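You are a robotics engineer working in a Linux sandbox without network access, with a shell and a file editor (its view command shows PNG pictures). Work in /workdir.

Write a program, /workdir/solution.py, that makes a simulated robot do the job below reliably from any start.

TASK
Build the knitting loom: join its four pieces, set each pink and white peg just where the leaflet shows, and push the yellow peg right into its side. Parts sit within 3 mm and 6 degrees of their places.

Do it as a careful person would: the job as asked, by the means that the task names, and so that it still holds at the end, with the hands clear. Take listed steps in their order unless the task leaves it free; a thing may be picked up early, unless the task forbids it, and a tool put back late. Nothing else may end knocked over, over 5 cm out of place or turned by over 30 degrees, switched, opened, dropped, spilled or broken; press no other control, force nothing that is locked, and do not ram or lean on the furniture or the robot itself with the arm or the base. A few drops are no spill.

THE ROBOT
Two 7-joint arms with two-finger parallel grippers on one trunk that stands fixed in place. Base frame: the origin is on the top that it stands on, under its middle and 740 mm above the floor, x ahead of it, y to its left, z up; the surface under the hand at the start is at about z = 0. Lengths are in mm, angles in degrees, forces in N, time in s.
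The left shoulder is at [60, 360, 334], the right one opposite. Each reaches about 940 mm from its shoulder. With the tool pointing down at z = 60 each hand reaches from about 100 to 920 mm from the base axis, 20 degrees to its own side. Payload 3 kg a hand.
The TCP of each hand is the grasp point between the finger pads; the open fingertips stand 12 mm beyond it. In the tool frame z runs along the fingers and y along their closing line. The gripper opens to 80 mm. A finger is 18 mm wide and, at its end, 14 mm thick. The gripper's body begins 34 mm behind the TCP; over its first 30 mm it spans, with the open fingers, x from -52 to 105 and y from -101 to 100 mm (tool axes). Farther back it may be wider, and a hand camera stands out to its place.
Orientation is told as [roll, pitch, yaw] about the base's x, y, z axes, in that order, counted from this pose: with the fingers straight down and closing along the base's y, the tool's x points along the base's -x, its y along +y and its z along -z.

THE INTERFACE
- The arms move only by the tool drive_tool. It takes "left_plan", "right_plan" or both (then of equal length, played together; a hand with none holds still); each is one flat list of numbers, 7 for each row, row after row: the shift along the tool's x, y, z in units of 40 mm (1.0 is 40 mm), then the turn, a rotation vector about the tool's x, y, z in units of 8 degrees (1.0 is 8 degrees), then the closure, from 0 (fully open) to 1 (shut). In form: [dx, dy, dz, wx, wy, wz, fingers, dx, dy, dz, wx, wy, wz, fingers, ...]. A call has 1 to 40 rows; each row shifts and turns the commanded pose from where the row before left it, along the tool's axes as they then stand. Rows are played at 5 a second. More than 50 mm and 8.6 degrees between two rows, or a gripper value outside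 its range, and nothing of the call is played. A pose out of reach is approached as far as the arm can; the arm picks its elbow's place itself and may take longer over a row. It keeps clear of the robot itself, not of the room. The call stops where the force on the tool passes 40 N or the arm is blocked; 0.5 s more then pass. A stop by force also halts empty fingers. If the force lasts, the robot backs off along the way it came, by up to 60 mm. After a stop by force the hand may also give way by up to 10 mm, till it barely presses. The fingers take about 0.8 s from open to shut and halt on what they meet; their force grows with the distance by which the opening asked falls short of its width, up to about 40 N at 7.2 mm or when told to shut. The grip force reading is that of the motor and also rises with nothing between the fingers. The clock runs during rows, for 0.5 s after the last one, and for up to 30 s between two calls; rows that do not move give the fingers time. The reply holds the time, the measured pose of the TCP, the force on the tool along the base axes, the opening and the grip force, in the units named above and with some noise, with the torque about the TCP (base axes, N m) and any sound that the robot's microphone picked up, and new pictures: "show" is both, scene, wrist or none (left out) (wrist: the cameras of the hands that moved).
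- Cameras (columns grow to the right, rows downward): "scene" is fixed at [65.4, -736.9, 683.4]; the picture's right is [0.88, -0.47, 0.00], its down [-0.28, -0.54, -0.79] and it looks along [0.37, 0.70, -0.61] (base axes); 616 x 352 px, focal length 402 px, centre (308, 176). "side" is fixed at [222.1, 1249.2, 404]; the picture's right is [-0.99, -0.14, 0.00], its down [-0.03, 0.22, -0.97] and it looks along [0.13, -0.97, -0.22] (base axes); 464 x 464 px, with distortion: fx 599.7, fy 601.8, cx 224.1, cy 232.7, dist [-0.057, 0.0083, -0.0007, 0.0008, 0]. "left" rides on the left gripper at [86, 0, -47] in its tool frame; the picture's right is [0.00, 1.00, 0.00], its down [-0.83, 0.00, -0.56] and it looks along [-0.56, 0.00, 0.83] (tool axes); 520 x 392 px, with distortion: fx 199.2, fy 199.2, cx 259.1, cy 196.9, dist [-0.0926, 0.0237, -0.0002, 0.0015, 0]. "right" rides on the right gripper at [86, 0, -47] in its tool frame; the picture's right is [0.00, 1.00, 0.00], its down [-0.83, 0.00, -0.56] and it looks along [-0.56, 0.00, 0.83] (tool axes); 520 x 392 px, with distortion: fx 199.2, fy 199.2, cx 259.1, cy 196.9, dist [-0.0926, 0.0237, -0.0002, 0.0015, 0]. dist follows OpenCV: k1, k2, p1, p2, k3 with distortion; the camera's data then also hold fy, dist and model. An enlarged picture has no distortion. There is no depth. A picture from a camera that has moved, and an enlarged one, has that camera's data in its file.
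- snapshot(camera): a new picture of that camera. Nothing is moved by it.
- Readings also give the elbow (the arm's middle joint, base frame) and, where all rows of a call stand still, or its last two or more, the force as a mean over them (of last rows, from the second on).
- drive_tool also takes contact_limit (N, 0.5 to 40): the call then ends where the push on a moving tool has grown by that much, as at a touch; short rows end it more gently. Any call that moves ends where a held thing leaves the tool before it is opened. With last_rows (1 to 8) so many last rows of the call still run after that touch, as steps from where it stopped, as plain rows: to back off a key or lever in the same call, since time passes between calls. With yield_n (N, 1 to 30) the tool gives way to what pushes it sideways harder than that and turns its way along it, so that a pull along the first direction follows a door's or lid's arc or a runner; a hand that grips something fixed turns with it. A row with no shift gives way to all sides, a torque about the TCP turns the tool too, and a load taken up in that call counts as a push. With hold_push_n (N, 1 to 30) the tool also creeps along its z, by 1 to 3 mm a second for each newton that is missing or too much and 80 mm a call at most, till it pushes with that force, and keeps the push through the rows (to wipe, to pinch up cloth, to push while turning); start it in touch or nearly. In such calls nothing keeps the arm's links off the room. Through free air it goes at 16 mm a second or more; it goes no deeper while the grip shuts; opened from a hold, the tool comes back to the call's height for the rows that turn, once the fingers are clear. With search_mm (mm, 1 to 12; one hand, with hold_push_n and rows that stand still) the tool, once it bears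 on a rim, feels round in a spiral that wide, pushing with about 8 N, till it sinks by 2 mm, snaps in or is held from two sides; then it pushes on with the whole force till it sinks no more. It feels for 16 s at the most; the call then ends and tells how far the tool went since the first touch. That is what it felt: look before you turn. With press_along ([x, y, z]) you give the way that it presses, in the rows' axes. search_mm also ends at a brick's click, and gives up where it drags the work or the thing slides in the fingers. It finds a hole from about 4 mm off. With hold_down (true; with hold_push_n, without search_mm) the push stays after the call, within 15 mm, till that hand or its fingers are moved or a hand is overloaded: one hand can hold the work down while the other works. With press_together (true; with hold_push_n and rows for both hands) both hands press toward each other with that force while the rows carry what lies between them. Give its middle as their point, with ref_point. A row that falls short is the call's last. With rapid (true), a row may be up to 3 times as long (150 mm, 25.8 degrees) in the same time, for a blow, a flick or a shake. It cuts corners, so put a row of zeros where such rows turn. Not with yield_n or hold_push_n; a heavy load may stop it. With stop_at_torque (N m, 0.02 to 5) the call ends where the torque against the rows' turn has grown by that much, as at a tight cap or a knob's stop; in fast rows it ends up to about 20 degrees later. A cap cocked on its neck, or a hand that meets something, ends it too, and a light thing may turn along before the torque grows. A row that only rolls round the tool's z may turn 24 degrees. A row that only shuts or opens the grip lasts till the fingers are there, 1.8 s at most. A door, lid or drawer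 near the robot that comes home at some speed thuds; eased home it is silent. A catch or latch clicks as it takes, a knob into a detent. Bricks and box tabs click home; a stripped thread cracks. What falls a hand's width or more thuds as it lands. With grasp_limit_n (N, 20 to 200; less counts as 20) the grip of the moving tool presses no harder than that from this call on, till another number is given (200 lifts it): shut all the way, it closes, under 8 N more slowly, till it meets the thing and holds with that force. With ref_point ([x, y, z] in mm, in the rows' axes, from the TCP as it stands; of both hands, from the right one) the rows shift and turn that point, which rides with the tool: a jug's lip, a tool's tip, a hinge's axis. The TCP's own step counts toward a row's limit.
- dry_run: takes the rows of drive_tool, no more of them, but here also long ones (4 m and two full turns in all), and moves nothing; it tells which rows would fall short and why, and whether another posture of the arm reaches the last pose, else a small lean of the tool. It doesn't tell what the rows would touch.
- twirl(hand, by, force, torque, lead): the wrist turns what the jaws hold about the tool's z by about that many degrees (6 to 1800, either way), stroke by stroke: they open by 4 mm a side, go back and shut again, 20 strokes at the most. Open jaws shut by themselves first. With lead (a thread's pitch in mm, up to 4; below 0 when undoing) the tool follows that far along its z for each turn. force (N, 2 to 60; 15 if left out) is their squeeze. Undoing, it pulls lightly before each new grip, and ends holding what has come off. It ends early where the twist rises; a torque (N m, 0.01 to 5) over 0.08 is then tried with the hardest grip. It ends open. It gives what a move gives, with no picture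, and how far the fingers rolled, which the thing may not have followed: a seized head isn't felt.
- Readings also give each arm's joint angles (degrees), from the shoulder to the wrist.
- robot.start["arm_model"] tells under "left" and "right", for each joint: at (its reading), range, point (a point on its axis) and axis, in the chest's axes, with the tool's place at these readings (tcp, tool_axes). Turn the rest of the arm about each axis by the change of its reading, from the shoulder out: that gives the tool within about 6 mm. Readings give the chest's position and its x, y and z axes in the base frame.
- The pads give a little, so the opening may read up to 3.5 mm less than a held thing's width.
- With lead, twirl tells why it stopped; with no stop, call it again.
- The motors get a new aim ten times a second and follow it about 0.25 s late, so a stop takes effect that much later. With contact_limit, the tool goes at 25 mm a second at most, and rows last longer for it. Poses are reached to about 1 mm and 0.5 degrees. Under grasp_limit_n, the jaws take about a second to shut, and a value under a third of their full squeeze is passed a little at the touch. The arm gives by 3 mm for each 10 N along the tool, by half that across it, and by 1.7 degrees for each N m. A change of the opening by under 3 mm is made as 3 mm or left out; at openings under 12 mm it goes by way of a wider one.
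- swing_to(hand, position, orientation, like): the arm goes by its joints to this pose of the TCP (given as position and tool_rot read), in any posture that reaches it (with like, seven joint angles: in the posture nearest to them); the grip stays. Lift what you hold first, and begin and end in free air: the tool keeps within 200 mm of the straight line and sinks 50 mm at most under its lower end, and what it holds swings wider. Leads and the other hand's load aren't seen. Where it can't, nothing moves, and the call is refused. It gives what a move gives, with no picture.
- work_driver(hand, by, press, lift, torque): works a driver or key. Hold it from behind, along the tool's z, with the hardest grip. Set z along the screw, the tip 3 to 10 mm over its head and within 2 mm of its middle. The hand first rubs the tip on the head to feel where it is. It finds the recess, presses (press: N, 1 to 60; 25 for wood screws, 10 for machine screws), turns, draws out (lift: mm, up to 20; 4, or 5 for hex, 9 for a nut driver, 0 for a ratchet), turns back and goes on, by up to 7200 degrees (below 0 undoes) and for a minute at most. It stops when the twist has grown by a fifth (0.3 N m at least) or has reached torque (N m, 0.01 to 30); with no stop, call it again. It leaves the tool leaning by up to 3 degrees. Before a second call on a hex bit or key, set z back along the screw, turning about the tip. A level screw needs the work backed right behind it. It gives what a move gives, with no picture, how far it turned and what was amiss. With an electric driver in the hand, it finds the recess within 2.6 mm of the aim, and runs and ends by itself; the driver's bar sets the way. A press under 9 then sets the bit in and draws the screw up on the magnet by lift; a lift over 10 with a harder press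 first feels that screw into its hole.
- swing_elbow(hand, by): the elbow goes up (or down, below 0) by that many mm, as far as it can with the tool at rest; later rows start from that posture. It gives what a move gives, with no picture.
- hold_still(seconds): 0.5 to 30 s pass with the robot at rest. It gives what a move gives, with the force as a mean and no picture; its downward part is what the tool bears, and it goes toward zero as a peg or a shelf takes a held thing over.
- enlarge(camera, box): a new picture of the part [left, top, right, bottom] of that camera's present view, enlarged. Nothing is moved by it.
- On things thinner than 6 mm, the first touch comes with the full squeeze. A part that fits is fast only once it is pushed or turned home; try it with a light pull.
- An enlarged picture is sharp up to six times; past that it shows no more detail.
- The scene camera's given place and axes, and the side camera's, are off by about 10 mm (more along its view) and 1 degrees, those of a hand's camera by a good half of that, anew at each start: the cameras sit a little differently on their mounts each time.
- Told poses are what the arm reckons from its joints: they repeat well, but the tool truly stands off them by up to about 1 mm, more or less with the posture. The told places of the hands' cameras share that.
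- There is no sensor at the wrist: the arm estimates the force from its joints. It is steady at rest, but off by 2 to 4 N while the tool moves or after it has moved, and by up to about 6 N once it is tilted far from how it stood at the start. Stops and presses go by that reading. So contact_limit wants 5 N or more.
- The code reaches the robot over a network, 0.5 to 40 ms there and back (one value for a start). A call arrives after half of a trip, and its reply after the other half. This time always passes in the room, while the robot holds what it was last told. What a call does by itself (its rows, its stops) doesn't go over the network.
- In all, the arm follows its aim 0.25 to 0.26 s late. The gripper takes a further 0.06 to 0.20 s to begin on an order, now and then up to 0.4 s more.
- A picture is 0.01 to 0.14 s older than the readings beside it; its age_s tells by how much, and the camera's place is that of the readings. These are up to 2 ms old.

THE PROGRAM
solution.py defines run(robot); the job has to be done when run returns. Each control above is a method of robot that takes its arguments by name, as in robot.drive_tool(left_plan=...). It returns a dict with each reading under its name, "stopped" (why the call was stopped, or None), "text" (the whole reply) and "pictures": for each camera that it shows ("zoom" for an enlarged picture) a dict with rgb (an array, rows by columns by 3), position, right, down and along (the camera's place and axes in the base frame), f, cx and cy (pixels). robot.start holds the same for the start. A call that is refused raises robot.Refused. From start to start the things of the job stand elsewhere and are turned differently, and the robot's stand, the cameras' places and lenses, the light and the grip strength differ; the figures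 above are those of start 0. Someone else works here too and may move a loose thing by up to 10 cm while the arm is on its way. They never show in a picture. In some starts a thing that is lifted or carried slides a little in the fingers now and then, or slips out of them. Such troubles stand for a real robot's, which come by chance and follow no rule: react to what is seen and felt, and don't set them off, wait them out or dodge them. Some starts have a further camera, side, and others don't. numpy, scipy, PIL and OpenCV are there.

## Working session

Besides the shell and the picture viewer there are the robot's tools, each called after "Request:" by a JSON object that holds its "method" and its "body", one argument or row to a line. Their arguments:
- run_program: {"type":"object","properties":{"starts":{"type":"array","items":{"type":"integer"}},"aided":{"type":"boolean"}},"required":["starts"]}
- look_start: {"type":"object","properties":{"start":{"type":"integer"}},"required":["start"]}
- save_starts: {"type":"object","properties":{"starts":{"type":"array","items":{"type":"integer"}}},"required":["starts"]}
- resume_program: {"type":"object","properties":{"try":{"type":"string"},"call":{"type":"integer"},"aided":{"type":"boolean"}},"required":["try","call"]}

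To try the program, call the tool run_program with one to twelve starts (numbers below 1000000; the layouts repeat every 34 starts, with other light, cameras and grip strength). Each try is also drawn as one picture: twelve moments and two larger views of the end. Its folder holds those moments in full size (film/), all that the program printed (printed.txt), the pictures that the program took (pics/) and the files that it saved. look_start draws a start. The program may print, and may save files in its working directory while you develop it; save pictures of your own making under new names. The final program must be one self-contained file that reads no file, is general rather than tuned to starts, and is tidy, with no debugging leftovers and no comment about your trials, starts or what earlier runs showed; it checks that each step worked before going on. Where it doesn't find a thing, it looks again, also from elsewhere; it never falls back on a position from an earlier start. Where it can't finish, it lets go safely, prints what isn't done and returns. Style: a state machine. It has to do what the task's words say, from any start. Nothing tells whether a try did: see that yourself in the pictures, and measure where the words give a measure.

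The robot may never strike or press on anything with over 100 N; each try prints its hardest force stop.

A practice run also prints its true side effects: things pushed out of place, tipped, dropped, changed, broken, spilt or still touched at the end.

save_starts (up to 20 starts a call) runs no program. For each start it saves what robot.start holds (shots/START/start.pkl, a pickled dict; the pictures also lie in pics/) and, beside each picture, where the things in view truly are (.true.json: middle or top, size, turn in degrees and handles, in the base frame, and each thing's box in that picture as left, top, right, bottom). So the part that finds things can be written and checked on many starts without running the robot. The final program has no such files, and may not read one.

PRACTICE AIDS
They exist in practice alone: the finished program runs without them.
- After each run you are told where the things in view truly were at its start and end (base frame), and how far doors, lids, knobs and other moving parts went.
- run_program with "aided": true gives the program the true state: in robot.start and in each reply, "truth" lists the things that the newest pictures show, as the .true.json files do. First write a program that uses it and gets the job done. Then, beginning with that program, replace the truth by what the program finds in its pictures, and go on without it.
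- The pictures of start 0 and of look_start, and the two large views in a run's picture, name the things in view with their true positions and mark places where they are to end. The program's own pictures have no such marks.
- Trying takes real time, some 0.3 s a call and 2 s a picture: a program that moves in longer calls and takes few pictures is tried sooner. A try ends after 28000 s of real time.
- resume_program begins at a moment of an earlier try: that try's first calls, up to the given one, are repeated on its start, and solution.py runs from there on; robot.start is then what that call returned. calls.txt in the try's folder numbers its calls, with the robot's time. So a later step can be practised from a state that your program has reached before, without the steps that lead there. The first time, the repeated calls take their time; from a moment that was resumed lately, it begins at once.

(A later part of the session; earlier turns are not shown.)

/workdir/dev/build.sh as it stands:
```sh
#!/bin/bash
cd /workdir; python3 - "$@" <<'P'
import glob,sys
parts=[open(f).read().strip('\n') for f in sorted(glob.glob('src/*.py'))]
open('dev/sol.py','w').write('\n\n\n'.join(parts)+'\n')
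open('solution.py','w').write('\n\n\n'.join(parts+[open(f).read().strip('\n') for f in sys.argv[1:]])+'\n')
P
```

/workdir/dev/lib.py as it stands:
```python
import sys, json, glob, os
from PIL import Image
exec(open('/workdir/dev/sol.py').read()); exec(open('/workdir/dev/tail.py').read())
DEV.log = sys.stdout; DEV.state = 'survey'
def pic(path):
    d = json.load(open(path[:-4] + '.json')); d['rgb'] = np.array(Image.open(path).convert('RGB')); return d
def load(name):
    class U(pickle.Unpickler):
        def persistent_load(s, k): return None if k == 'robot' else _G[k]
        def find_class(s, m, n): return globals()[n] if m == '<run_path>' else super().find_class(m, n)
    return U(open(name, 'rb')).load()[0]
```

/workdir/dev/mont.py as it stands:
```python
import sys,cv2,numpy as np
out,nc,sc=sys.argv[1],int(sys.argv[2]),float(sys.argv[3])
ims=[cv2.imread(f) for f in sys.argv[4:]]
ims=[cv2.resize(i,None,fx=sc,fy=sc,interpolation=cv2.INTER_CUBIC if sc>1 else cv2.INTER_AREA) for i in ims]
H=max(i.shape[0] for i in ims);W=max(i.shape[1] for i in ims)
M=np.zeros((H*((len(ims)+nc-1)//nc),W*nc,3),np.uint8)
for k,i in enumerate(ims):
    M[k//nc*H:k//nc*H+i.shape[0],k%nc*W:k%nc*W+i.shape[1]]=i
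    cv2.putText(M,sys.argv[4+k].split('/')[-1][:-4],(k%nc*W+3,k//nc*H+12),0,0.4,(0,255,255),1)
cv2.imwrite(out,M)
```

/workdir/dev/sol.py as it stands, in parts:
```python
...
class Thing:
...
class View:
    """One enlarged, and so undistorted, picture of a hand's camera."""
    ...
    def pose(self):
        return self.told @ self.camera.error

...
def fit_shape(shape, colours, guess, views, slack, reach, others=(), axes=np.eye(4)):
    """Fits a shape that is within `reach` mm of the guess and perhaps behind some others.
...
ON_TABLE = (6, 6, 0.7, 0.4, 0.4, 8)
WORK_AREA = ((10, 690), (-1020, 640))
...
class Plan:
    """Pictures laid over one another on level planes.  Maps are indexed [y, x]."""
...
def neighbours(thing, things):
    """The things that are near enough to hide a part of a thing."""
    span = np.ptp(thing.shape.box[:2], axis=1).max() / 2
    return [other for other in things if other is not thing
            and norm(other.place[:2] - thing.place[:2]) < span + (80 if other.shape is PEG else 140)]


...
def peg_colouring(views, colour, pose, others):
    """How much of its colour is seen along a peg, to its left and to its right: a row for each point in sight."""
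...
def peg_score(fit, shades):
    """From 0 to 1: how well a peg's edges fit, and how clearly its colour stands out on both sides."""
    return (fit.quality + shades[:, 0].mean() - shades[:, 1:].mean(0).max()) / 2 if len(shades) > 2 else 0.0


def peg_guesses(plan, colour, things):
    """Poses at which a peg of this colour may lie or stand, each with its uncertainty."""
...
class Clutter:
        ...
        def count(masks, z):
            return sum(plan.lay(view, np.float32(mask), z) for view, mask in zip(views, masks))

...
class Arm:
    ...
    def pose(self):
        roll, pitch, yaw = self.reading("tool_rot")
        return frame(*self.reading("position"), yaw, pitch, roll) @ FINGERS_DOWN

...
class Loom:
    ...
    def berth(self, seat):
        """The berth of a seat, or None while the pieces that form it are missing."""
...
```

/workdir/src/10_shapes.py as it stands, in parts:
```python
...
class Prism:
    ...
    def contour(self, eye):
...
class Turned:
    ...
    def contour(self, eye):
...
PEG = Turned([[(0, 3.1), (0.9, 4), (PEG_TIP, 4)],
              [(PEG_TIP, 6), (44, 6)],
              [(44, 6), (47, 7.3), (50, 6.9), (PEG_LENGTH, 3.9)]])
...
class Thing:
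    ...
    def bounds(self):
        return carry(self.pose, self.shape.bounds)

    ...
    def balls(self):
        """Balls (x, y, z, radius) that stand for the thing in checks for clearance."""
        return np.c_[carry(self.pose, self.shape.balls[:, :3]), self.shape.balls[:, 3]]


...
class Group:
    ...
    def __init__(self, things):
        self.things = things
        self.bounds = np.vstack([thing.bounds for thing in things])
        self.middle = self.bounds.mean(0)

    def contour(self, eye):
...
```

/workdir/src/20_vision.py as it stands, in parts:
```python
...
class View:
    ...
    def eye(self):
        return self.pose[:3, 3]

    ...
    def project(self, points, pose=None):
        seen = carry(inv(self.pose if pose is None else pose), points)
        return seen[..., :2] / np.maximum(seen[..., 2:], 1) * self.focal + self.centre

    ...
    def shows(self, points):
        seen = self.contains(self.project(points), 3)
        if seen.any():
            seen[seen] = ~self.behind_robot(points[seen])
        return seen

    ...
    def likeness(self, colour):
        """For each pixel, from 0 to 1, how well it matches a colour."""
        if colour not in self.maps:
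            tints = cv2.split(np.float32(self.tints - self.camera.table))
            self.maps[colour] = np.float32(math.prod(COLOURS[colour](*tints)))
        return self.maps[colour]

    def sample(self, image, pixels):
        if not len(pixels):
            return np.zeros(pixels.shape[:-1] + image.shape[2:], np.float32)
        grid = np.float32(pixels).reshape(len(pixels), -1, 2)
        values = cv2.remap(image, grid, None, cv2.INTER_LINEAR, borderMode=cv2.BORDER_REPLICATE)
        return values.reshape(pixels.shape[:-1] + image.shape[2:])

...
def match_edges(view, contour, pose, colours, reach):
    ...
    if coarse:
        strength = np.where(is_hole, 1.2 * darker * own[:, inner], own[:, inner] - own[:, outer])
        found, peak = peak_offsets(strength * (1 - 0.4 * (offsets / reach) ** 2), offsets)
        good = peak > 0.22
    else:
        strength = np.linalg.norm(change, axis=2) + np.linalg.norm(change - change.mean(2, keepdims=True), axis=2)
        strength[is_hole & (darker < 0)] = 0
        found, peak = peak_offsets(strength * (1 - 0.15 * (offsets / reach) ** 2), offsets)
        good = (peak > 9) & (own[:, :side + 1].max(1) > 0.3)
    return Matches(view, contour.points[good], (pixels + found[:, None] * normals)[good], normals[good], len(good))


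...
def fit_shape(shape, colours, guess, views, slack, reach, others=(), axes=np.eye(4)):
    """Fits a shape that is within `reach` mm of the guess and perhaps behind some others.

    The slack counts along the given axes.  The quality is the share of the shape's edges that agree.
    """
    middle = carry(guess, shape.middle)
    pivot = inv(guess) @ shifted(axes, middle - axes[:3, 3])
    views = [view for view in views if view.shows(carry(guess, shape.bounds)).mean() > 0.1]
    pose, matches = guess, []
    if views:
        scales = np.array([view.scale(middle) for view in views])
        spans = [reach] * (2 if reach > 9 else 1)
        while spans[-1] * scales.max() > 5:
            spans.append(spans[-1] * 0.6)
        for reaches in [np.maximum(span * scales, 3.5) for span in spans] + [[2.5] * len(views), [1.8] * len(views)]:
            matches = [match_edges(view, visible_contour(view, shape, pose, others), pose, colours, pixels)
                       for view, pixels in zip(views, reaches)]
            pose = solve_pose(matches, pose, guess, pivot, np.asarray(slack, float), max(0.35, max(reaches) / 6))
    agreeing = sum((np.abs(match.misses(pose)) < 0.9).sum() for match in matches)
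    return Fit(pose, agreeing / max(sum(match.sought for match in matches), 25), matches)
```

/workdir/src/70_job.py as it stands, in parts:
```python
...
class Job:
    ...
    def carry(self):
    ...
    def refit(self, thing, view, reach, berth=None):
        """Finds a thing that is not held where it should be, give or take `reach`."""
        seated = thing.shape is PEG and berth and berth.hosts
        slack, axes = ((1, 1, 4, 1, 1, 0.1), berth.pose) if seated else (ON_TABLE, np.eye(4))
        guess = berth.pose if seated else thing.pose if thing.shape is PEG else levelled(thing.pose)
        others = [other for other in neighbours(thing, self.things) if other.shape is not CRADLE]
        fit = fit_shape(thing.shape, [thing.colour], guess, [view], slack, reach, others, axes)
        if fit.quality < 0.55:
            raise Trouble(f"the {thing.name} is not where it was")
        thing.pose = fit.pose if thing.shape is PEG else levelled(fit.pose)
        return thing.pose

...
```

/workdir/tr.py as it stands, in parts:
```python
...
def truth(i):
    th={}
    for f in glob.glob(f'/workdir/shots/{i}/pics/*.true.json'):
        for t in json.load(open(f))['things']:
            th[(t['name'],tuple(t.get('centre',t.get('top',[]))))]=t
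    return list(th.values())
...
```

```bash
cd /workdir && python3 - <<'EOF'
import re
def sub(f, a, b, n=1):
    s = open(f).read(); assert s.count(a) >= 1, (f, a); open(f, 'w').write(s.replace(a, b, n))
sub('src/20_vision.py', """        good = (peak > 9) & (own[:, :side + 1].max(1) > 0.3)
""", """        within = view.project(carry(pose, contour.points - 2 * contour.outward))
        deeper = sum(view.sample(view.likeness(colour), within) for colour in colours)
        good = (peak > 9) & (np.maximum(own[:, :side + 1].max(1), deeper) > 0.3)
""")
sub('src/20_vision.py', "if view.shows(carry(guess, shape.bounds)).mean() > 0.1]", "if view.shows(carry(guess, shape.balls[:, :3])).any()]")
sub('src/10_shapes.py', """        self.bounds = np.vstack([thing.bounds for thing in things])
        self.middle = self.bounds.mean(0)
""", """        self.balls = np.vstack([thing.balls() for thing in things])
        self.middle = self.balls[:, :3].mean(0)
""")
sub('src/70_job.py', """        slack, axes = ((1, 1, 4, 1, 1, 0.1), berth.pose) if seated else (ON_TABLE, np.eye(4))
""", """        slack, axes = ((1, 1, 4, 1, 1, 0.1), berth.pose) if seated else (ON_TABLE, np.eye(4))
        if thing.shape is PEG and thing.upright:
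            slack = (*slack[:5], 0.1)
""")
EOF
cat > dev/edit.py <<'EOF'
def sub(f, a, b, n=1):
    f = '/workdir/src/' + f if '/' not in f else f
    s = open(f).read(); assert s.count(a) >= 1, (f, a); assert s.count(a) == 1 or n != 1, ('ambiguous', f, a); open(f, 'w').write(s.replace(a, b, n))
EOF
bash dev/build.sh dev/tail.py dev/y2.py
```

```text
(no output)
```

Request:
{"method": "resume_program", "body": {
  "try": "021_start4",
  "call": 53
}}

```text
start 4: the program crashed; ended at 110 s after 122 calls; force stops 0; side effects: knit peg white is still touched; picture: runs/025_start4/film.png
truly, at the start (base frame, mm): knitting loom bar middle [187.0, -614.0, 11.0], turned 130.0 degrees; knitting loom bar middle [365.0, -541.0, 11.0], turned -15.0 degrees; knitting loom bend middle [345.0, -335.0, 11.0], turned -142.0 degrees; knitting loom bend middle [354.0, -676.0, 11.0], turned 7.0 degrees; loom peg middle [114.0, -220.0, 26.0], turned 128.0 degrees; loom peg middle [288.0, -180.0, 36.0], turned -103.0 degrees; loom peg middle [341.0, -147.0, 36.0], turned -103.0 degrees; loom peg middle [330.0, -190.0, 36.0], turned -103.0 degrees; loom peg middle [383.0, -157.0, 36.0], turned -103.0 degrees; loom peg middle [373.0, -200.0, 36.0], turned -103.0 degrees; loom peg middle [426.0, -168.0, 36.0], turned -103.0 degrees; loom peg middle [283.0, -843.0, 36.0], turned -78.0 degrees; loom peg middle [159.0, -793.0, 26.0], turned -92.0 degrees; loom peg middle [326.0, -834.0, 36.0], turned -78.0 degrees; loom peg middle [336.0, -877.0, 36.0], turned -78.0 degrees; loom peg middle [369.0, -825.0, 36.0], turned -78.0 degrees
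truly, at the end (base frame, mm): knitting loom bar middle [187.0, -614.0, 11.0], turned 130.0 degrees; knitting loom bar middle [365.0, -541.0, 11.0], turned -15.0 degrees; knitting loom bend middle [345.0, -335.0, 11.0], turned -142.0 degrees; knitting loom bend middle [354.0, -676.0, 11.0], turned 7.0 degrees; loom peg middle [114.0, -220.0, 26.0], turned 128.0 degrees; loom peg middle [288.0, -180.0, 36.0], turned -103.0 degrees; loom peg middle [341.0, -147.0, 36.0], turned -103.0 degrees; loom peg middle [330.0, -190.0, 36.0], turned -103.0 degrees; loom peg middle [383.0, -157.0, 36.0], turned -103.0 degrees; loom peg middle [373.0, -200.0, 36.0], turned -103.0 degrees; loom peg middle [426.0, -168.0, 36.0], turned -103.0 degrees; loom peg middle [283.0, -843.0, 36.0], turned -78.0 degrees; loom peg middle [151.0, -794.0, 26.0], turned -92.0 degrees; loom peg middle [326.0, -834.0, 36.0], turned -78.0 degrees; loom peg middle [336.0, -877.0, 36.0], turned -78.0 degrees; loom peg middle [369.0, -825.0, 36.0], turned -78.0 degrees
5.5 36 w 11.3 11.3 23.0 gripped [5.45 0.   6.41] open [5.33 0.04 5.31] 0.95
-5.5 36 w 11.3 11.3 23.2 gripped [-5.9  -0.03  5.98] open [-5.59  0.31  5.74] 0.93
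4 36 w 11.3 11.3 22.9 gripped [ 3.88 -0.06  6.6 ] open [ 4.03 -0.17  6.4 ] 0.94
-4 36 w 11.3 11.3 22.7 gripped [-4.6  -0.11  6.53] open [-4.55  0.02  5.31] 0.96
3 36 w 11.3 11.3 22.9 gripped [ 3.98 -0.04  6.46] open [ 3.55 -0.23  5.51] 0.89
2 36 w 11.3 11.3 22.4 gripped [ 2.52 -0.06  6.43] open [ 2.65 -0.02  6.18] 0.97
1 36 w 11.3 11.3 23.0 gripped [ 1.96 -0.03  6.19] open [ 1.74 -0.03  6.34] 0.96
-1 36 w 11.3 11.3 23.0 gripped [-1.37 -0.06  7.51] open [-1.45  0.04  6.37] 0.99
-2 36 w 11.3 11.3 23.0 gripped [-1.61 -0.08  7.53] open [-1.69 -0.03  6.42] 0.98
-3 36 w 11.3 11.3 22.9 gripped [-3.17 -0.05  5.81] open [-2.91 -0.07  5.54] 0.9
0 34 w 11.3 11.3 22.7 gripped [-0.05 -0.05  4.84] open [-0.06 -0.1   3.72] 0.97
0 36 w 11.3 11.3 22.9 gripped [-0.05 -0.11  7.39] open [-0.16 -0.15  6.24] 0.97
4.5 38 w 11.3 11.3 23.1 gripped [ 5.03 -0.04  8.7 ] open [ 5.52 -4.33  7.01] 0.14
Traceback (most recent call last):
  File "solution.py", line 2139, in run
    arm.move(arm.drift @ p @ tool_frame(x,0,z,0), step=15); job.refit(peg, arm.look(peg.bounds), 4); p = levelled(peg.pose)
                                                            ~~~~~~~~~^^^^^^^^^^^^^^^^^^^^^^^^^^^^^^
  File "solution.py", line 1997, in refit
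    raise Trouble(f"the {thing.name} is not where it was")
<run_path>.Trouble: the white peg is not where it was
```

```bash
cd /workdir && ls runs/025_start4/*.jpg | tail -6 && python3 dev/mont.py pics/m.png 2 0.8 $(ls runs/025_start4/*.jpg | tail -4)
```

```text
runs/025_start4/d0160_x.jpg
runs/025_start4/d0164_x.jpg
runs/025_start4/d0166_x.jpg
runs/025_start4/d0169_x.jpg
runs/025_start4/d0173_x.jpg
runs/025_start4/d0175_x.jpg
```

View /workdir/pics/m.png

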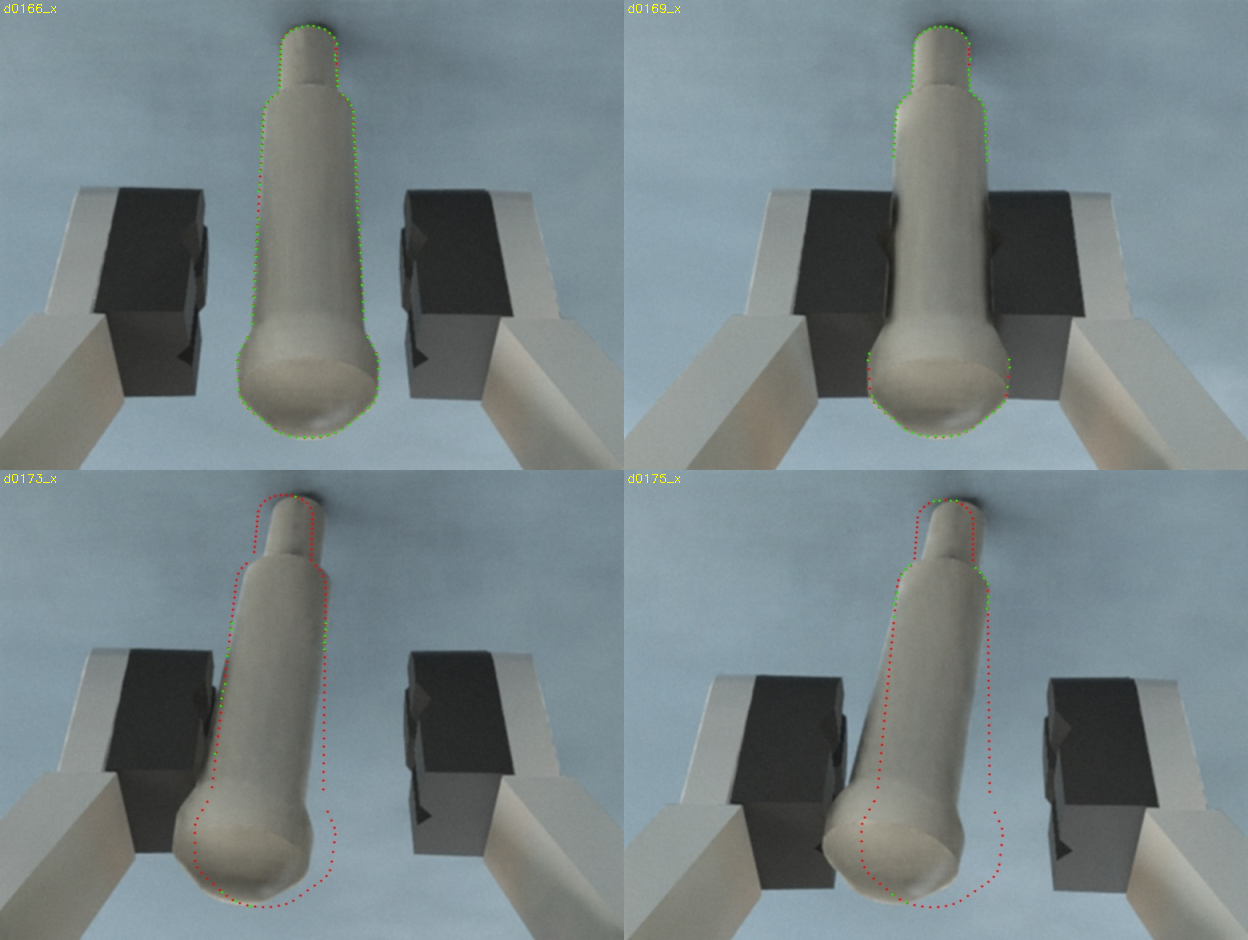

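```bash
cd /workdir && sed -n '535,560p' runs/021_start4/calls.txt | cut -c1-220; cat runs/023_start4/printed.txt | tail -12; ls runs/023_start4/pics runs/022_start4/pics; grep -n "call 5[0-9][0-9]" runs/021_start4/log.txt | head -20
```

```text
535 643.5 s enlarge
536 644.4 s drive_tool
537 644.4 s enlarge
538 645.6 s drive_tool
539 645.6 s enlarge
540 646.4 s drive_tool
541 646.5 s enlarge
542 648.4 s drive_tool
543 648.4 s enlarge
544 649.4 s drive_tool
545 649.4 s enlarge
546 649.5 s enlarge
547 651.3 s drive_tool
548 651.3 s enlarge
549 651.4 s enlarge
550 653.4 s drive_tool
551 653.5 s enlarge
552 654.5 s drive_tool
553 655.8 s drive_tool
554 655.8 s enlarge
555 656.6 s drive_tool
556 658.0 s drive_tool
557 660.9 s drive_tool
558 663.3 s swing_to
559 664.6 s drive_tool
560 667.1 s swing_to
open 654.4 [371.3, 172.5, 46.0] [0.7, -3.6, 4.8] 24.1 0.0 None None
shut 655.4 [371.2, 172.7, 46.1] [0.3, -1.9, 5.5] 11.3 23.0 None None
up1 656.1 [371.2, 172.5, 46.1] [0.3, -2.5, 2.9] 11.3 22.7 None None
open 657.2 [371.3, 172.4, 46.1] [0.8, -2.7, 2.2] 24.1 0.0 None None
twist 658.0 [371.3, 172.3, 46.0] [0.5, -3.9, 2.5] 24.1 0.1 None None
twist 658.7 [371.4, 172.6, 46.3] [-0.1, -1.5, 1.0] 24.4 0.1 None None
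twist 659.5 [371.7, 172.3, 46.1] [0.3, -2.8, 0.7] 24.4 0.1 None None
down 660.2 [371.7, 172.7, 46.0] [-0.1, -3.7, 5.0] 24.4 0.0 None None
runs/022_start4/pics:
592_zoom.json
592_zoom.png
593_right.json
593_right.png
594_right.json
594_right.png
595_right.json
595_right.png
596_right.json
596_right.png
597_right.json
597_right.png
598_right.json
598_right.png

runs/023_start4/pics:
593_zoom.json
593_zoom.png
594_right.json
594_right.png
595_right.json
595_right.png
596_right.json
596_right.png
597_right.json
597_right.png
598_right.json
598_right.png
599_right.json
599_right.png
600_right.json
600_right.png
601_right.json
601_right.png
213:SEAT call 502 clock 613.6 real 675
220:RELEASE call 505 clock 616.7 real 681
221:CHECK call 507 clock 619.2 real 684
226:CHOOSE call 508 clock 619.2 real 684
242:FETCH call 525 clock 628.7 real 708
245:CARRY call 533 clock 639.7 real 716
249:ENTER call 535 clock 643.4 real 722
270:SEAT call 548 clock 651.3 real 734
277:RELEASE call 551 clock 653.4 real 738
278:CHECK call 553 clock 655.8 real 741
281:RECOVER call 554 clock 655.8 real 741
282:SURVEY call 556 clock 658.0 real 743
```

```bash
cd /workdir && cat > dev/y3.py <<'EOF'
def run(robot):
    def p(r,t=''): print(t, r['clock'], r['right_position'], r['right_wrist_force'], r['right_wrist_torque'], r['right_gripper_width'], r['right_grasp_force'], r['stopped'], r.get('sound'))
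    def go(row, w, t, n=1, **k):
        p(robot.drive_tool(right_plan=[*row, 1-w/80]*n, **k), t)
        robot.enlarge(camera='right', box=[175, 190, 345, 318])
    Z=[0]*6
    go(Z,0,'held'); go(Z,15,'open15'); go(Z,24,'open'); go([0,0,.04,0,0,0],24,'down',3); go([0,0,-.04,0,0,0],24,'up',3); go([0,0,0,0,1,0],24,'pitch'); go([0,0,0,0,-1,0],24,'back');  go([0,0,0,0,0,1],24,'twist',4); go([0,0,0,0,0,-1],24,'twist',4)
EOF
bash dev/build.sh dev/y3.py
```

```text
(no output)
```

Request:
{"method": "resume_program", "body": {
  "try": "021_start4",
  "call": 551
}}

```text
start 4: the program ran to its end; ended at 663 s after 18 calls; force stops 0; side effects: none; picture: runs/026_start4/film.png
truly, at the start (base frame, mm): knitting loom bar middle [187.0, -614.0, 11.0], turned 130.0 degrees; knitting loom bar middle [365.0, -541.0, 11.0], turned -15.0 degrees; knitting loom bend middle [345.0, -335.0, 11.0], turned -142.0 degrees; knitting loom bend middle [354.0, -676.0, 11.0], turned 7.0 degrees; loom peg middle [114.0, -220.0, 26.0], turned 128.0 degrees; loom peg middle [288.0, -180.0, 36.0], turned -103.0 degrees; loom peg middle [341.0, -147.0, 36.0], turned -103.0 degrees; loom peg middle [330.0, -190.0, 36.0], turned -103.0 degrees; loom peg middle [383.0, -157.0, 36.0], turned -103.0 degrees; loom peg middle [373.0, -200.0, 36.0], turned -103.0 degrees; loom peg middle [426.0, -168.0, 36.0], turned -103.0 degrees; loom peg middle [283.0, -843.0, 36.0], turned -78.0 degrees; loom peg middle [159.0, -793.0, 26.0], turned -92.0 degrees; loom peg middle [326.0, -834.0, 36.0], turned -78.0 degrees; loom peg middle [336.0, -877.0, 36.0], turned -78.0 degrees; loom peg middle [369.0, -825.0, 36.0], turned -78.0 degrees
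truly, at the end (base frame, mm): knitting loom bar middle [367.0, 65.0, 11.0], turned -72.0 degrees; knitting loom bar middle [463.0, 94.0, 11.0], turned 108.0 degrees; knitting loom bend middle [442.0, -6.0, 11.0], turned -73.0 degrees; knitting loom bend middle [388.0, 165.0, 11.0], turned 107.0 degrees; loom peg middle [114.0, -220.0, 26.0], turned 128.0 degrees; loom peg middle [287.0, -180.0, 36.0], turned -103.0 degrees; loom peg middle [340.0, -147.0, 36.0], turned -103.0 degrees; loom peg middle [330.0, -190.0, 36.0], turned -103.0 degrees; loom peg middle [366.0, 173.0, 34.0], turned -49.0 degrees; loom peg middle [373.0, -200.0, 36.0], turned -103.0 degrees; loom peg middle [426.0, -168.0, 36.0], turned -103.0 degrees; loom peg middle [283.0, -843.0, 36.0], turned -78.0 degrees; loom peg middle [159.0, -793.0, 26.0], turned -92.0 degrees; loom peg middle [326.0, -834.0, 36.0], turned -78.0 degrees; loom peg middle [336.0, -877.0, 36.0], turned -78.0 degrees; loom peg middle [369.0, -825.0, 36.0], turned -78.0 degrees
held 654.2 [371.3, 172.8, 46.1] [-1.5, -1.0, 3.3] [0.2, -0.33, -0.01] 11.3 23.7 None None
open15 655.5 [370.9, 172.5, 46.1] [-0.9, -0.8, 4.8] [0.06, -0.05, 0.08] 15.1 0.1 None None
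open 656.5 [371.3, 172.4, 46.0] [-0.6, -0.9, 4.6] [0.02, -0.02, 0.04] 24.1 0.1 None None
down 657.6 [371.7, 173.3, 45.9] [-1.6, -3.1, 15.3] [-0.06, 0.14, 0.07] 24.4 0.0 None None
up 658.8 [371.2, 172.6, 46.0] [-0.6, -1.0, 4.3] [-0.02, -0.04, 0.04] 24.1 0.0 None None
pitch 659.6 [371.2, 172.0, 44.8] [0.1, -2.1, 0.5] [0.29, 0.06, -0.09] 24.1 0.0 None None
back 660.4 [370.8, 172.1, 45.5] [0.5, -0.4, 1.3] [0.06, 0.02, -0.13] 24.1 0.1 None None
twist 661.8 [371.3, 172.1, 45.0] [0.1, -2.2, 0.6] [0.14, -0.01, 0.02] 24.1 0.2 None None
twist 663.1 [371.5, 172.0, 44.8] [0.5, -0.8, 0.1] [0.03, 0.01, -0.03] 24.1 0.0 None None
```

```bash
cd /workdir && python3 dev/mont.py pics/m.png 3 0.9 $(ls runs/026_start4/pics/*zoom.png | tail -9)
```

```text
(no output)
```

View /workdir/pics/m.png

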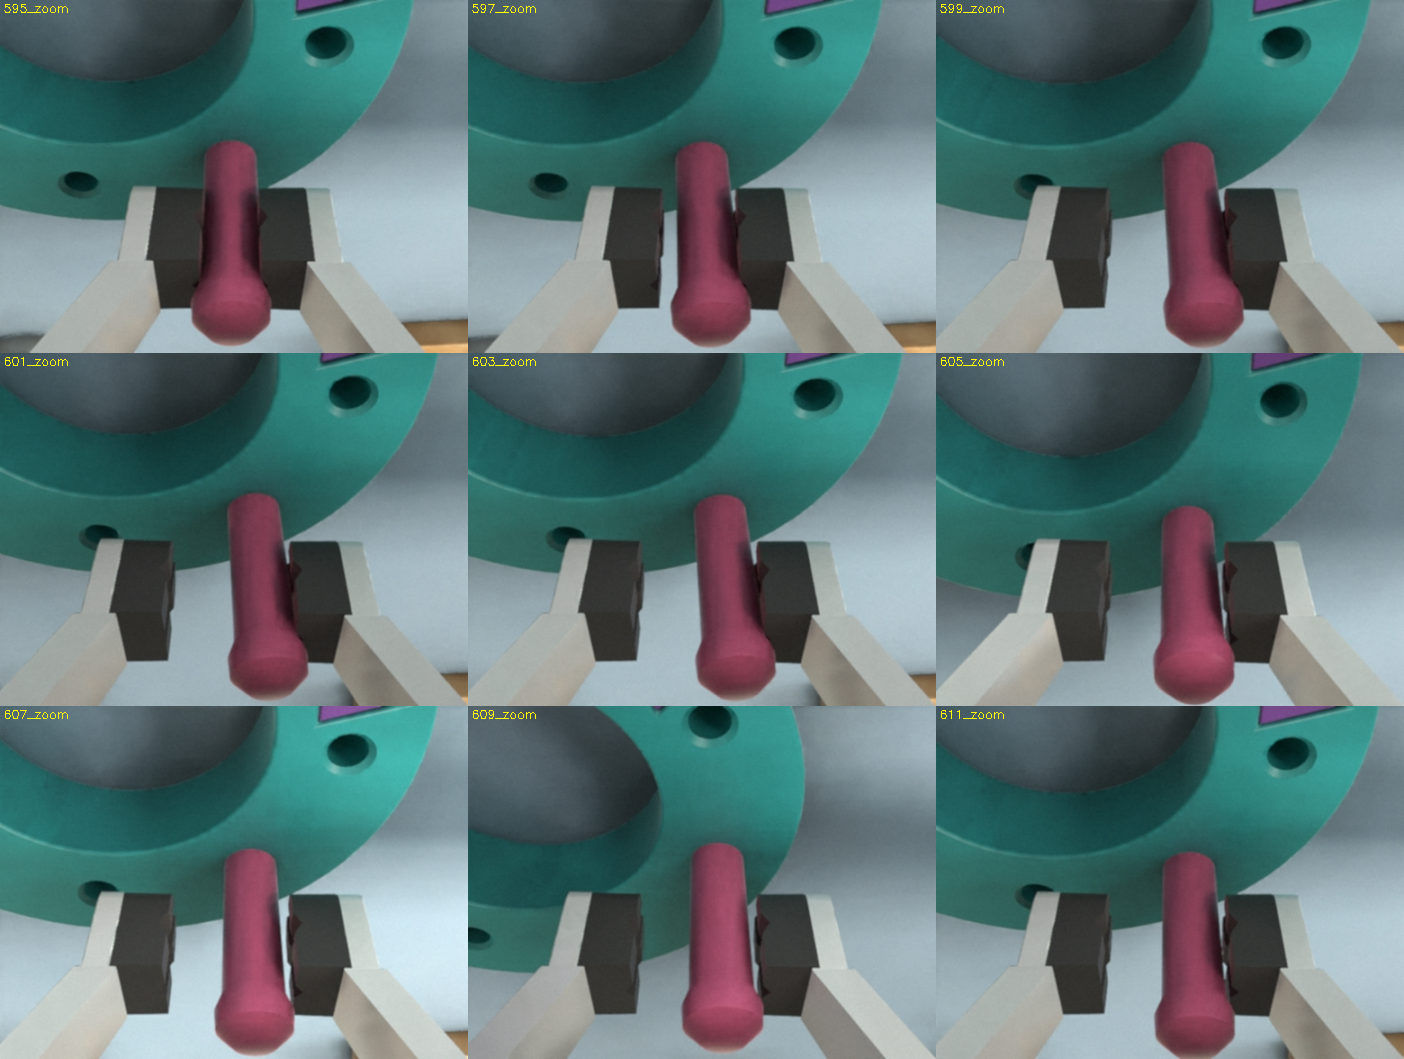

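```bash
cd /workdir
sed -n '1,285p' runs/021_start4/log.txt | grep -v "^      fit" | cut -c1-260
```

```text
SURVEY call 0 clock 0.0 real 0
  found {'teal_f': 3, 'wood_f': 3, 'purple_f': 1, 'pink': 7, 'white': 7, 'yellow': 1} lying 1 seated 0
CHOOSE call 53 clock 32.9 real 55
FIND_SIDE_HOLE call 53 clock 32.9 real 55
  side hole contrast 0.0
CHOOSE call 56 clock 62.5 real 65
PLAN_SITE call 56 clock 62.5 real 65
  site [420.  75.] -75.0
CHOOSE call 56 clock 62.5 real 75
  task purple bar [ 187. -615.    0.] -> purple bar [372.  62.   0.] right cost 1.3 pick [-64. 285.  16.  13.  15.   0.] put [ 54. 525.  16.  51.  15.   0.]
FETCH call 57 clock 62.5 real 78
CARRY call 64 clock 83.3 real 85
LAY call 66 clock 91.5 real 97
RELEASE call 68 clock 93.6 real 100
CHECK call 70 clock 95.8 real 101
CHOOSE call 71 clock 95.8 real 102
FIND_SIDE_HOLE call 71 clock 95.8 real 102
  side hole contrast 0.29
CHOOSE call 74 clock 99.8 real 104
  task teal bend [ 321. -681.    0.] -> left bend [404. 130.   0.] right cost 0.21 pick [-44. 418.  14.  -9.  -0.   0.] put [ 60. 609.  14. -15.  -0.   0.]
FETCH call 75 clock 99.8 real 104
CARRY call 82 clock 111.2 real 110
ENTER call 84 clock 119.0 real 118
    meas [-0.28  0.43 30.98 -0.48  0.16  0.33] F [-0.8 -2.1 -0.8] w 31.3
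    meas [-0.25 -0.18 24.09  0.38  0.45  0.06] F [-1.6 -2.1 -0.2] w 31.3
    meas [-0.24  0.02 24.85  0.01 -0.36 -0.23] F [-1.7 -3.2 -0.2] w 31.3
    meas [ 0.21  0.16 19.58  0.62  0.23 -0.28] F [-2.3 -2.4  4.9] w 31.3
    meas [ 0.02 -1.09 23.29  0.5   0.07 -0.48] F [ 0.7 -2.   1.8] w 31.3
    meas [ 0.06  0.57 24.48 -0.1  -0.11  0.07] F [ 1.7 -1.7  1.8] w 31.3
    meas [-0.09 -0.39 24.95  0.17  0.05 -0.08] F [ 2.3 -1.5  1.9] w 31.3
    meas [-0.12  0.17 24.44  0.06 -0.01  0.01] F [ 1.4 -1.3  1.1] w 31.3
    meas [-0.29  0.1  16.41 -0.08 -0.22 -0.5 ] F [-0.2 -2.1  0.8] w 31.3
SEAT call 103 clock 128.8 real 132
    meas [-0.2   0.08 16.41 -0.09 -0.21 -0.46] F [-0.2 -2.1  0.8] w 31.3
    meas [ 0.06 -0.33 16.   -0.05 -0.31  0.26] F [-0.2 -1.9  1.2] w 31.3
    meas [ 0.17 -0.12 16.14 -0.03 -0.43  0.35] F [-0.1 -2.   1.1] w 31.3
    meas [-0.25  0.17 16.92  0.12 -0.23 -0.44] F [ 0.8 -1.4  1.4] w 31.3
    meas [ 0.19 -0.47  0.38 -0.55 -0.08  0.17] F [ 0.7 -2.   4. ] w 31.3
RELEASE call 113 clock 135.1 real 142
    ! 114 drive_tool stopped in row 1 (right hand): the force on the tool passed its limit at 40 N (the readings are from after the stop); the commanded pose is now the measured one  [[1.4, -2.0, 0.9], [1.0, -0.3, 0.5]]
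CHECK call 115 clock 137.4 real 143
  misfit 0.93
CHOOSE call 116 clock 137.4 real 144
  task teal bend [ 371. -316.    0.] -> right bend [434.  20.  -0.] left cost 0.2 pick [-69. 731.  14. -13.  -0.   0.] put [-47. 530.  14.  32.   0.  -0.]
FETCH call 119 clock 143.4 real 147
CARRY call 127 clock 158.2 real 155
  TROUBLE the loom is not where it was
RECOVER call 129 clock 161.9 real 159
SURVEY call 134 clock 171.2 real 166
  found {'teal_f': 3, 'wood_f': 3, 'purple_f': 1, 'pink': 7, 'white': 7, 'yellow': 1} lying 0 seated 2
CHOOSE call 185 clock 207.1 real 222
  task teal bend [ 371. -317.    0.] -> right bend [435.  22.   0.] left cost 0.52 pick [-69. 744.  14.   2.  -0.   0.] put [-46. 540.  14.  47.  -0.   0.]
FETCH call 186 clock 207.1 real 231
CARRY call 193 clock 242.8 real 241
  TROUBLE the loom is not where it was
RECOVER call 195 clock 246.6 real 247
SURVEY call 200 clock 256.1 real 256
  found {'wood_f': 3, 'teal_f': 3, 'purple_f': 1, 'pink': 7, 'white': 7, 'yellow': 1} lying 0 seated 2
CHOOSE call 251 clock 288.1 real 311
  task teal bend [ 371. -317.    0.] -> right bend [434.  21.   0.] left cost 0.55 pick [-69. 720.  14. -29.  -0.   0.] put [-47. 518.  14.  18.  -0.   0.]
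FETCH call 252 clock 288.1 real 321
CARRY call 260 clock 323.6 real 333
  TROUBLE the loom is not where it was
RECOVER call 262 clock 327.3 real 341
SURVEY call 267 clock 336.8 real 354
  found {'wood_f': 3, 'teal_f': 3, 'purple_f': 1, 'pink': 7, 'white': 7, 'yellow': 1} lying 0 seated 2
CHOOSE call 318 clock 369.4 real 410
  task teal bend [ 372. -317.    0.] -> right bend [434.  21.   0.] left cost 2.08 pick [-68. 709.  16. -44.  15.   0.] put [-48. 505.  16.   3.  15.   0.]
FETCH call 319 clock 369.4 real 419
CARRY call 327 clock 403.7 real 429
  TROUBLE the loom is not where it was
RECOVER call 329 clock 407.8 real 435
SURVEY call 334 clock 417.8 real 444
  found {'teal_f': 3, 'wood_f': 3, 'purple_f': 1, 'pink': 7, 'white': 7, 'yellow': 1} lying 0 seated 2
CHOOSE call 385 clock 453.2 real 505
  task teal bend [ 373. -317.    0.] -> right bend [434.  22.   0.] left cost 0.2 pick [-69. 733.  14. -14.  -0.   0.] put [-47. 530.  14.  33.  -0.   0.]
FETCH call 386 clock 453.2 real 516
CARRY call 393 clock 490.5 real 529
  TROUBLE the loom is not where it was
RECOVER call 395 clock 494.3 real 537
SURVEY call 400 clock 503.8 real 550
  found {'teal_f': 3, 'purple_f': 1, 'wood_f': 3, 'pink': 7, 'white': 7, 'yellow': 1} lying 0 seated 2
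CHOOSE call 451 clock 538.7 real 603
  task teal bend [ 373. -316.    0.] -> right bend [434.  21.   0.] left cost 2.66 pick [-68. 720.  16. -29.  15.   0.] put [-47. 518.  16.  18.  15.   0.]
FETCH call 452 clock 538.7 real 611
CARRY call 459 clock 571.0 real 621
ENTER call 461 clock 574.8 real 625
    meas [-0.65  0.29 31.96  0.53 -0.24  0.4 ] F [ 0.7  1.8 -0.6] w 31.6
    meas [ 0.47  0.16 23.59 -0.52  0.52 -0.25] F [-0.1  0.5 -0.1] w 31.6
    meas [ 0.88 -0.17 16.67 -0.52 -0.01 -0.64] F [0.9 1.2 0.3] w 31.6
SEAT call 467 clock 578.5 real 630
    meas [ 0.67 -0.19 16.83 -0.48  0.21 -0.48] F [0.9 1.2 0.3] w 31.6
    meas [ 0.57 -0.1  16.79 -0.53  0.28 -0.44] F [1.1 1.3 0.3] w 31.6
    meas [ 0.25 -0.23 16.57 -0.48  0.06  0.07] F [0.7 1.2 0.3] w 31.6
    meas [-0.25  0.16  0.62  0.34  0.76  0.3 ] F [-0.2  0.3  3.6] w 31.9
RELEASE call 474 clock 583.3 real 638
CHECK call 476 clock 585.6 real 639
  misfit 0.84
CHOOSE call 477 clock 585.6 real 640
  task teal bar [ 364. -542.    0.] -> teal bar [467.  92.  -0.] right cost 0.11 pick [-31. 354.  14.  16.  -0.   0.] put [ 48. 608.  14.  58.   0.  -0.]
FETCH call 480 clock 591.0 real 643
CARRY call 488 clock 600.3 real 650
ENTER call 490 clock 607.4 real 662
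    meas [-0.08 -0.3  30.69 -0.28 -0.22 -0.05] F [-0.2 -1.2  0.4] w 29.9
    meas [ 0.03  0.27 25.68  0.37 -0.08 -0.12] F [ 0.4 -1.5  1.5] w 29.9
    meas [ 0.28 -0.   23.7  -0.53 -0.17  0.45] F [ 0.5 -1.1  1. ] w 29.9
    meas [ 0.18  0.25 24.64  0.36 -0.12 -0.06] F [ 0.9 -1.6  0.5] w 29.9
    meas [ 0.27  0.17 24.41  0.11  0.31 -0.15] F [-0.7 -1.4  1.2] w 29.9
    meas [ 0.03  0.54 17.08 -0.04  0.69 -0.57] F [ 1.8 -1.8 -1.4] w 29.9
SEAT call 502 clock 613.6 real 675
    meas [ 0.02  0.61 17.24 -0.06  0.74 -0.59] F [ 1.8 -1.8 -1.4] w 29.9
    meas [ 0.05  0.32  0.6   0.3   0.32 -0.3 ] F [0.2 0.  2.6] w 29.9
RELEASE call 505 clock 616.7 real 681
CHECK call 507 clock 619.2 real 684
  misfit 0.99
CHOOSE call 508 clock 619.2 real 684
    dry left hand would fall short: row 13, 14, 15, 16, 17 (row 13: the arm would meet the other arm; short by 70.0 mm and 8.0 degrees; another posture of the arm reaches the last pose)
    dry left hand would fall short: row 13, 14, 15, 16, 17 (row 13: the arm would meet the other arm; short by 70.0 mm and 8.0 degrees; another posture of the arm reaches the last pose)
    dry left hand would fall short: row 13, 14, 15, 16, 17 (row 13: the arm would meet the other arm; short by 70.0 mm and 8.0 degrees; another posture of the arm reaches the last pose)
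    dry left hand would fall short: row 13, 14, 15, 16, 17 (row 13: the arm would meet the other arm; short by 70.0 mm and 8.0 degrees; another posture of the arm reaches the last pose)
    dry left hand would fall short: row 13, 14, 15, 16, 17 (row 13: the arm would meet the other arm; short by 70.0 mm and 8.0 degrees; another posture of the arm reaches the last pose)
    dry left hand would fall short: row 13, 14, 15, 16, 17 (row 13: the arm would meet the other arm; short by 70.0 mm and 8.0 degrees; another posture of the arm reaches the last pose)
    dry left hand would fall short: row 13, 14, 15, 16, 17 (row 13: the arm would meet the other arm; short by 70.0 mm and 8.0 degrees; another posture of the arm reaches the last pose)
    dry left hand would fall short: row 13, 14, 15, 16, 17 (row 13: the arm would meet the other arm; short by 70.0 mm and 8.0 degrees; another posture of the arm reaches the last pose)
    dry left hand would fall short: row 13, 14, 15, 16, 17 (row 13: the arm would meet the other arm; short by 70.0 mm and 8.0 degrees; another posture of the arm reaches the last pose)
    dry left hand would fall short: row 13, 14, 15, 16, 17 (row 13: the arm would meet the other arm; short by 70.0 mm and 8.0 degrees; another posture of the arm reaches the last pose)
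    dry left hand would fall short: row 13, 14, 15, 16, 17 (row 13: the arm would meet the other arm; short by 70.0 mm and 8.0 degrees; another posture of the arm reaches the last pose)
    dry left hand would fall short: row 13, 14, 15, 16, 17 (row 13: the arm would meet the other arm; short by 70.0 mm and 8.0 degrees; another posture of the arm reaches the last pose)
    dry left hand would fall short: row 13, 14, 15, 16, 17 (row 13: the arm would meet the other arm; short by 70.0 mm and 8.0 degrees; another posture of the arm reaches the last pose)
    dry left hand would fall short: row 13, 14, 15, 16, 17 (row 13: the arm would meet the other arm; short by 70.0 mm and 8.0 degrees; another posture of the arm reaches the last pose)
  task pink peg [ 384. -159.   10.] -> pink peg 7 [371. 171.   7.] right cost 0.27 pick [ 32. 381.  48.   2.   0.  -0.] put [ 60. 616.  45.  31.   0.  -0.]
FETCH call 525 clock 628.7 real 708
CARRY call 533 clock 639.7 real 716
ENTER call 535 clock 643.4 real 722
    meas [-0.84  0.48 24.14  0.4   0.27  0.58] F [ 1.8 -2.   0.3] w 11.3
    meas [-0.8  -0.75 16.7  -0.12 -0.28  0.03] F [ 1.9 -0.3  0.3] w 11.3
    meas [ 0.11 -0.25 16.66 -0.21 -0.21 -0.01] F [ 1.7 -0.7  1.4] w 11.3
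    ! 542 drive_tool stopped in row 6 (right hand): the force on the tool changed by as much as was asked; the commanded pose now lies on the row's line, as far along as the tool got  [[1.9, -0.9, 1.5], [1.0, 0.5, -0.1]]
    meas [-0.37  0.19 12.77 -0.16 -0.3   0.11] F [ 1.9 -0.9  1.5] w 11.3
    meas [ 0.27  0.02 16.79 -0.09 -0.44  0.19] F [-0.8 -1.5  0.3] w 11.3
    meas [-0.53  0.17  9.05  0.25  0.05 -0.13] F [-1.1 -2.2  1.5] w 11.3
SEAT call 548 clock 651.3 real 734
    meas [-0.54  0.07  9.29  0.21  0.12 -0.03] F [-1.1 -2.2  1.5] w 11.3
    meas [-0.57  0.07  1.02  0.14 -0.33  0.26] F [-1.6 -1.1  2.9] w 11.3
RELEASE call 551 clock 653.4 real 738
CHECK call 553 clock 655.8 real 741
  TROUBLE the loom is not where it was
RECOVER call 554 clock 655.8 real 741
SURVEY call 556 clock 658.0 real 743
  found {'teal_f': 2, 'purple_f': 1, 'wood_f': 3, 'pink': 5, 'white': 7, 'yellow': 1} lying 0 seated 2
SURVEY call 607 clock 689.9 real 805
  found {'teal_f': 2, 'purple_f': 1, 'wood_f': 3, 'pink': 5, 'white': 7, 'yellow': 1} lying 0 seated 2
```

```bash
cd /workdir && cat > /tmp/a.py <<'EOF'
exec(open('/workdir/dev/lib.py').read())
job = load('/workdir/runs/021_start4/st0053_choose.pkl')
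for t in job.things:
    if t.shape is PEG: print(t.colour, t.place, t.pose[:3,2], t.upright)
EOF
python3 /tmp/a.py; cat tr.py; cat > /tmp/b.py <<'EOF'
import sys; sys.path.insert(0,'/workdir')
from tr import truth
for i in range(34):
    try: T = truth(i)
    except Exception as e: print(i, e); continue
    zs = [round(t['middle'][2]) for t in T if t['name'].endswith('peg') or 'peg' in t['name']]
    print(i, 'rack', sum(z>30 for z in zs), 'stand', sum(20<z<30 for z in zs), 'lying', sum(z<20 for z in zs))
EOF
python3 /tmp/b.py
```

```text
pink [ 330.69 -190.67   36.9 ] [-0.01 -0.    1.  ] True
pink [ 114.16 -219.87   27.35] [-0.01 -0.01  1.  ] True
pink [ 341.11 -148.32   36.68] [-0.01  0.01  1.  ] True
pink [ 383.99 -158.51   36.69] [-0.01  0.01  1.  ] True
pink [ 287.9  -180.42   36.85] [-0.01  0.    1.  ] True
pink [ 373.5  -201.02   36.89] [-0.   -0.01  1.  ] True
pink [ 426.68 -168.9    36.85] [-0.  0.  1.] True
white [ 367.65 -825.01   36.85] [ 0. -0.  1.] True
white [ 324.76 -834.2    36.83] [-0. -0.  1.] True
white [ 281.79 -843.51   36.65] [ 0. -0.  1.] True
white [ 157.34 -793.14   26.42] [0. 0. 1.] True
white [ 502.01 -773.11   27.07] [-0.  0.  1.] True
white [ 376.84 -867.97   36.74] [0. 0. 1.] True
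white [ 331.16 -912.34    6.49] [-0.09 -1.    0.04] False
yellow [ 446.95 -695.9    16.08] [-1.   -0.01  0.01] False
import json,glob,pickle,numpy as np
def truth(i):
    th={}
    for f in glob.glob(f'/workdir/shots/{i}/pics/*.true.json'):
        for t in json.load(open(f))['things']:
            th[(t['name'],tuple(t.get('centre',t.get('top',[]))))]=t
    return list(th.values())
if __name__=='__main__':
  for i in range(34):
    d=pickle.load(open(f'shots/{i}/start.pkl','rb'))
    T=truth(i)
    pg=[t for t in T if t['name']=='loom peg']
    print(i,d['left_position'],d['right_position'],d['chest position'],list(d['pictures']),'pegs',len(pg),'lying',sum(t['tilt']>40 for t in pg),'rack',sum(t['centre'][2]>30 for t in pg))
    print('    ',[(t['name'][-4:],[int(x) for x in t['centre']],int(t['yaw']),t['tilt']) for t in T if t['name']!='loom peg'])Traceback (most recent call last):
  File "/tmp/b.py", line 6, in <module>
    zs = [round(t['middle'][2]) for t in T if t['name'].endswith('peg') or 'peg' in t['name']]
                ~^^^^^^^^^^
KeyError: 'middle'
```

```bash
cd /workdir && df -h . | tail -1; du -sh runs; python3 tr.py | grep pegs | awk '{print $1, $(NF-5), $(NF-4), $(NF-3), $(NF-2), $(NF-1), $NF}' | tr '\n' ';'; cat > /tmp/a.py <<'EOF'
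exec(open('/workdir/dev/lib.py').read())
job = load('/workdir/runs/021_start4/st0053_choose.pkl')
fs = sorted(glob.glob('/workdir/runs/021_start4/pics/*_zoom.png'), key=lambda f: int(os.path.basename(f).split('_')[0]))[:36]
R, L = job.rig.arms
V = [View(pic(f), (R if k < 20 else L).camera, 80, (R if k < 20 else L).balls(False)[:8]) for k, f in enumerate(fs)]
plan = Plan(V, WORK_AREA); things = [t for t in job.things if t.shape is not PEG]
for guess, reach in peg_guesses(plan, 'white', things):
    near = neighbours(Thing(PEG, 'white', guess), things)
    fit = fit_shape(PEG, ['white'], guess, plan.views, ON_TABLE, reach, near)
    sh = peg_colouring(plan.views, 'white', fit.pose, near)
    if peg_score(fit, sh) > 0.45: print(carry(fit.pose, PEG.middle), fit.pose[:3,2], round(fit.quality,2), sum(m.sought for m in fit.matches), len(sh), sh.mean(0), round(peg_score(fit, sh),2))
EOF
python3 /tmp/a.py
```

```text
/dev/vda        252G  2.4G   79G   3% /
879M	runs
0 pegs 12 lying 2 rack 5;1 pegs 12 lying 1 rack 8;2 pegs 12 lying 0 rack 11;3 pegs 12 lying 1 rack 8;4 pegs 12 lying 0 rack 10;5 pegs 12 lying 0 rack 9;6 pegs 12 lying 0 rack 7;7 pegs 12 lying 0 rack 8;8 pegs 12 lying 0 rack 8;9 pegs 12 lying 0 rack 9;10 pegs 12 lying 0 rack 5;11 pegs 12 lying 1 rack 7;12 pegs 12 lying 0 rack 4;13 pegs 12 lying 0 rack 7;14 pegs 12 lying 2 rack 6;15 pegs 12 lying 0 rack 8;16 pegs 12 lying 0 rack 6;17 pegs 12 lying 0 rack 5;18 pegs 12 lying 0 rack 6;19 pegs 12 lying 0 rack 6;20 pegs 12 lying 0 rack 4;21 pegs 12 lying 0 rack 8;22 pegs 12 lying 1 rack 7;23 pegs 12 lying 0 rack 7;24 pegs 12 lying 0 rack 8;25 pegs 12 lying 2 rack 8;26 pegs 12 lying 1 rack 10;27 pegs 12 lying 0 rack 9;28 pegs 12 lying 0 rack 8;29 pegs 12 lying 1 rack 7;30 pegs 12 lying 1 rack 8;31 pegs 12 lying 0 rack 6;32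 pegs 12 lying 0 rack 7;33 pegs 12 lying 1 rack 7;[ 331.1  -912.29    6.54] [-0.08 -1.    0.04] 0.55 111 6 [0.81 0.   0.  ] 0.68
[ 157.34 -793.14   26.42] [0. 0. 1.] 0.78 278 21 [0.92 0.   0.  ] 0.85
[ 502.07 -773.14   27.07] [-0.  0.  1.] 0.91 396 29 [1.   0.   0.23] 0.84
[ 502.01 -773.11   27.07] [-0.  0.  1.] 0.92 394 29 [1.   0.   0.23] 0.84
[ 281.79 -843.51   36.65] [ 0. -0.  1.] 0.99 222 21 [1.   0.04 0.  ] 0.97
[ 333.85 -876.41   37.37] [ 0. -0.  1.] 0.66 143 9 [0.82 0.06 0.14] 0.68
[ 324.76 -834.2    36.83] [-0. -0.  1.] 0.96 306 28 [1. 0. 0.] 0.98
[ 376.84 -867.97   36.74] [0. 0. 1.] 0.84 158 14 [0.89 0.03 0.13] 0.8
[ 367.65 -825.01   36.85] [ 0. -0.  1.] 0.97 226 21 [1. 0. 0.] 0.98
```

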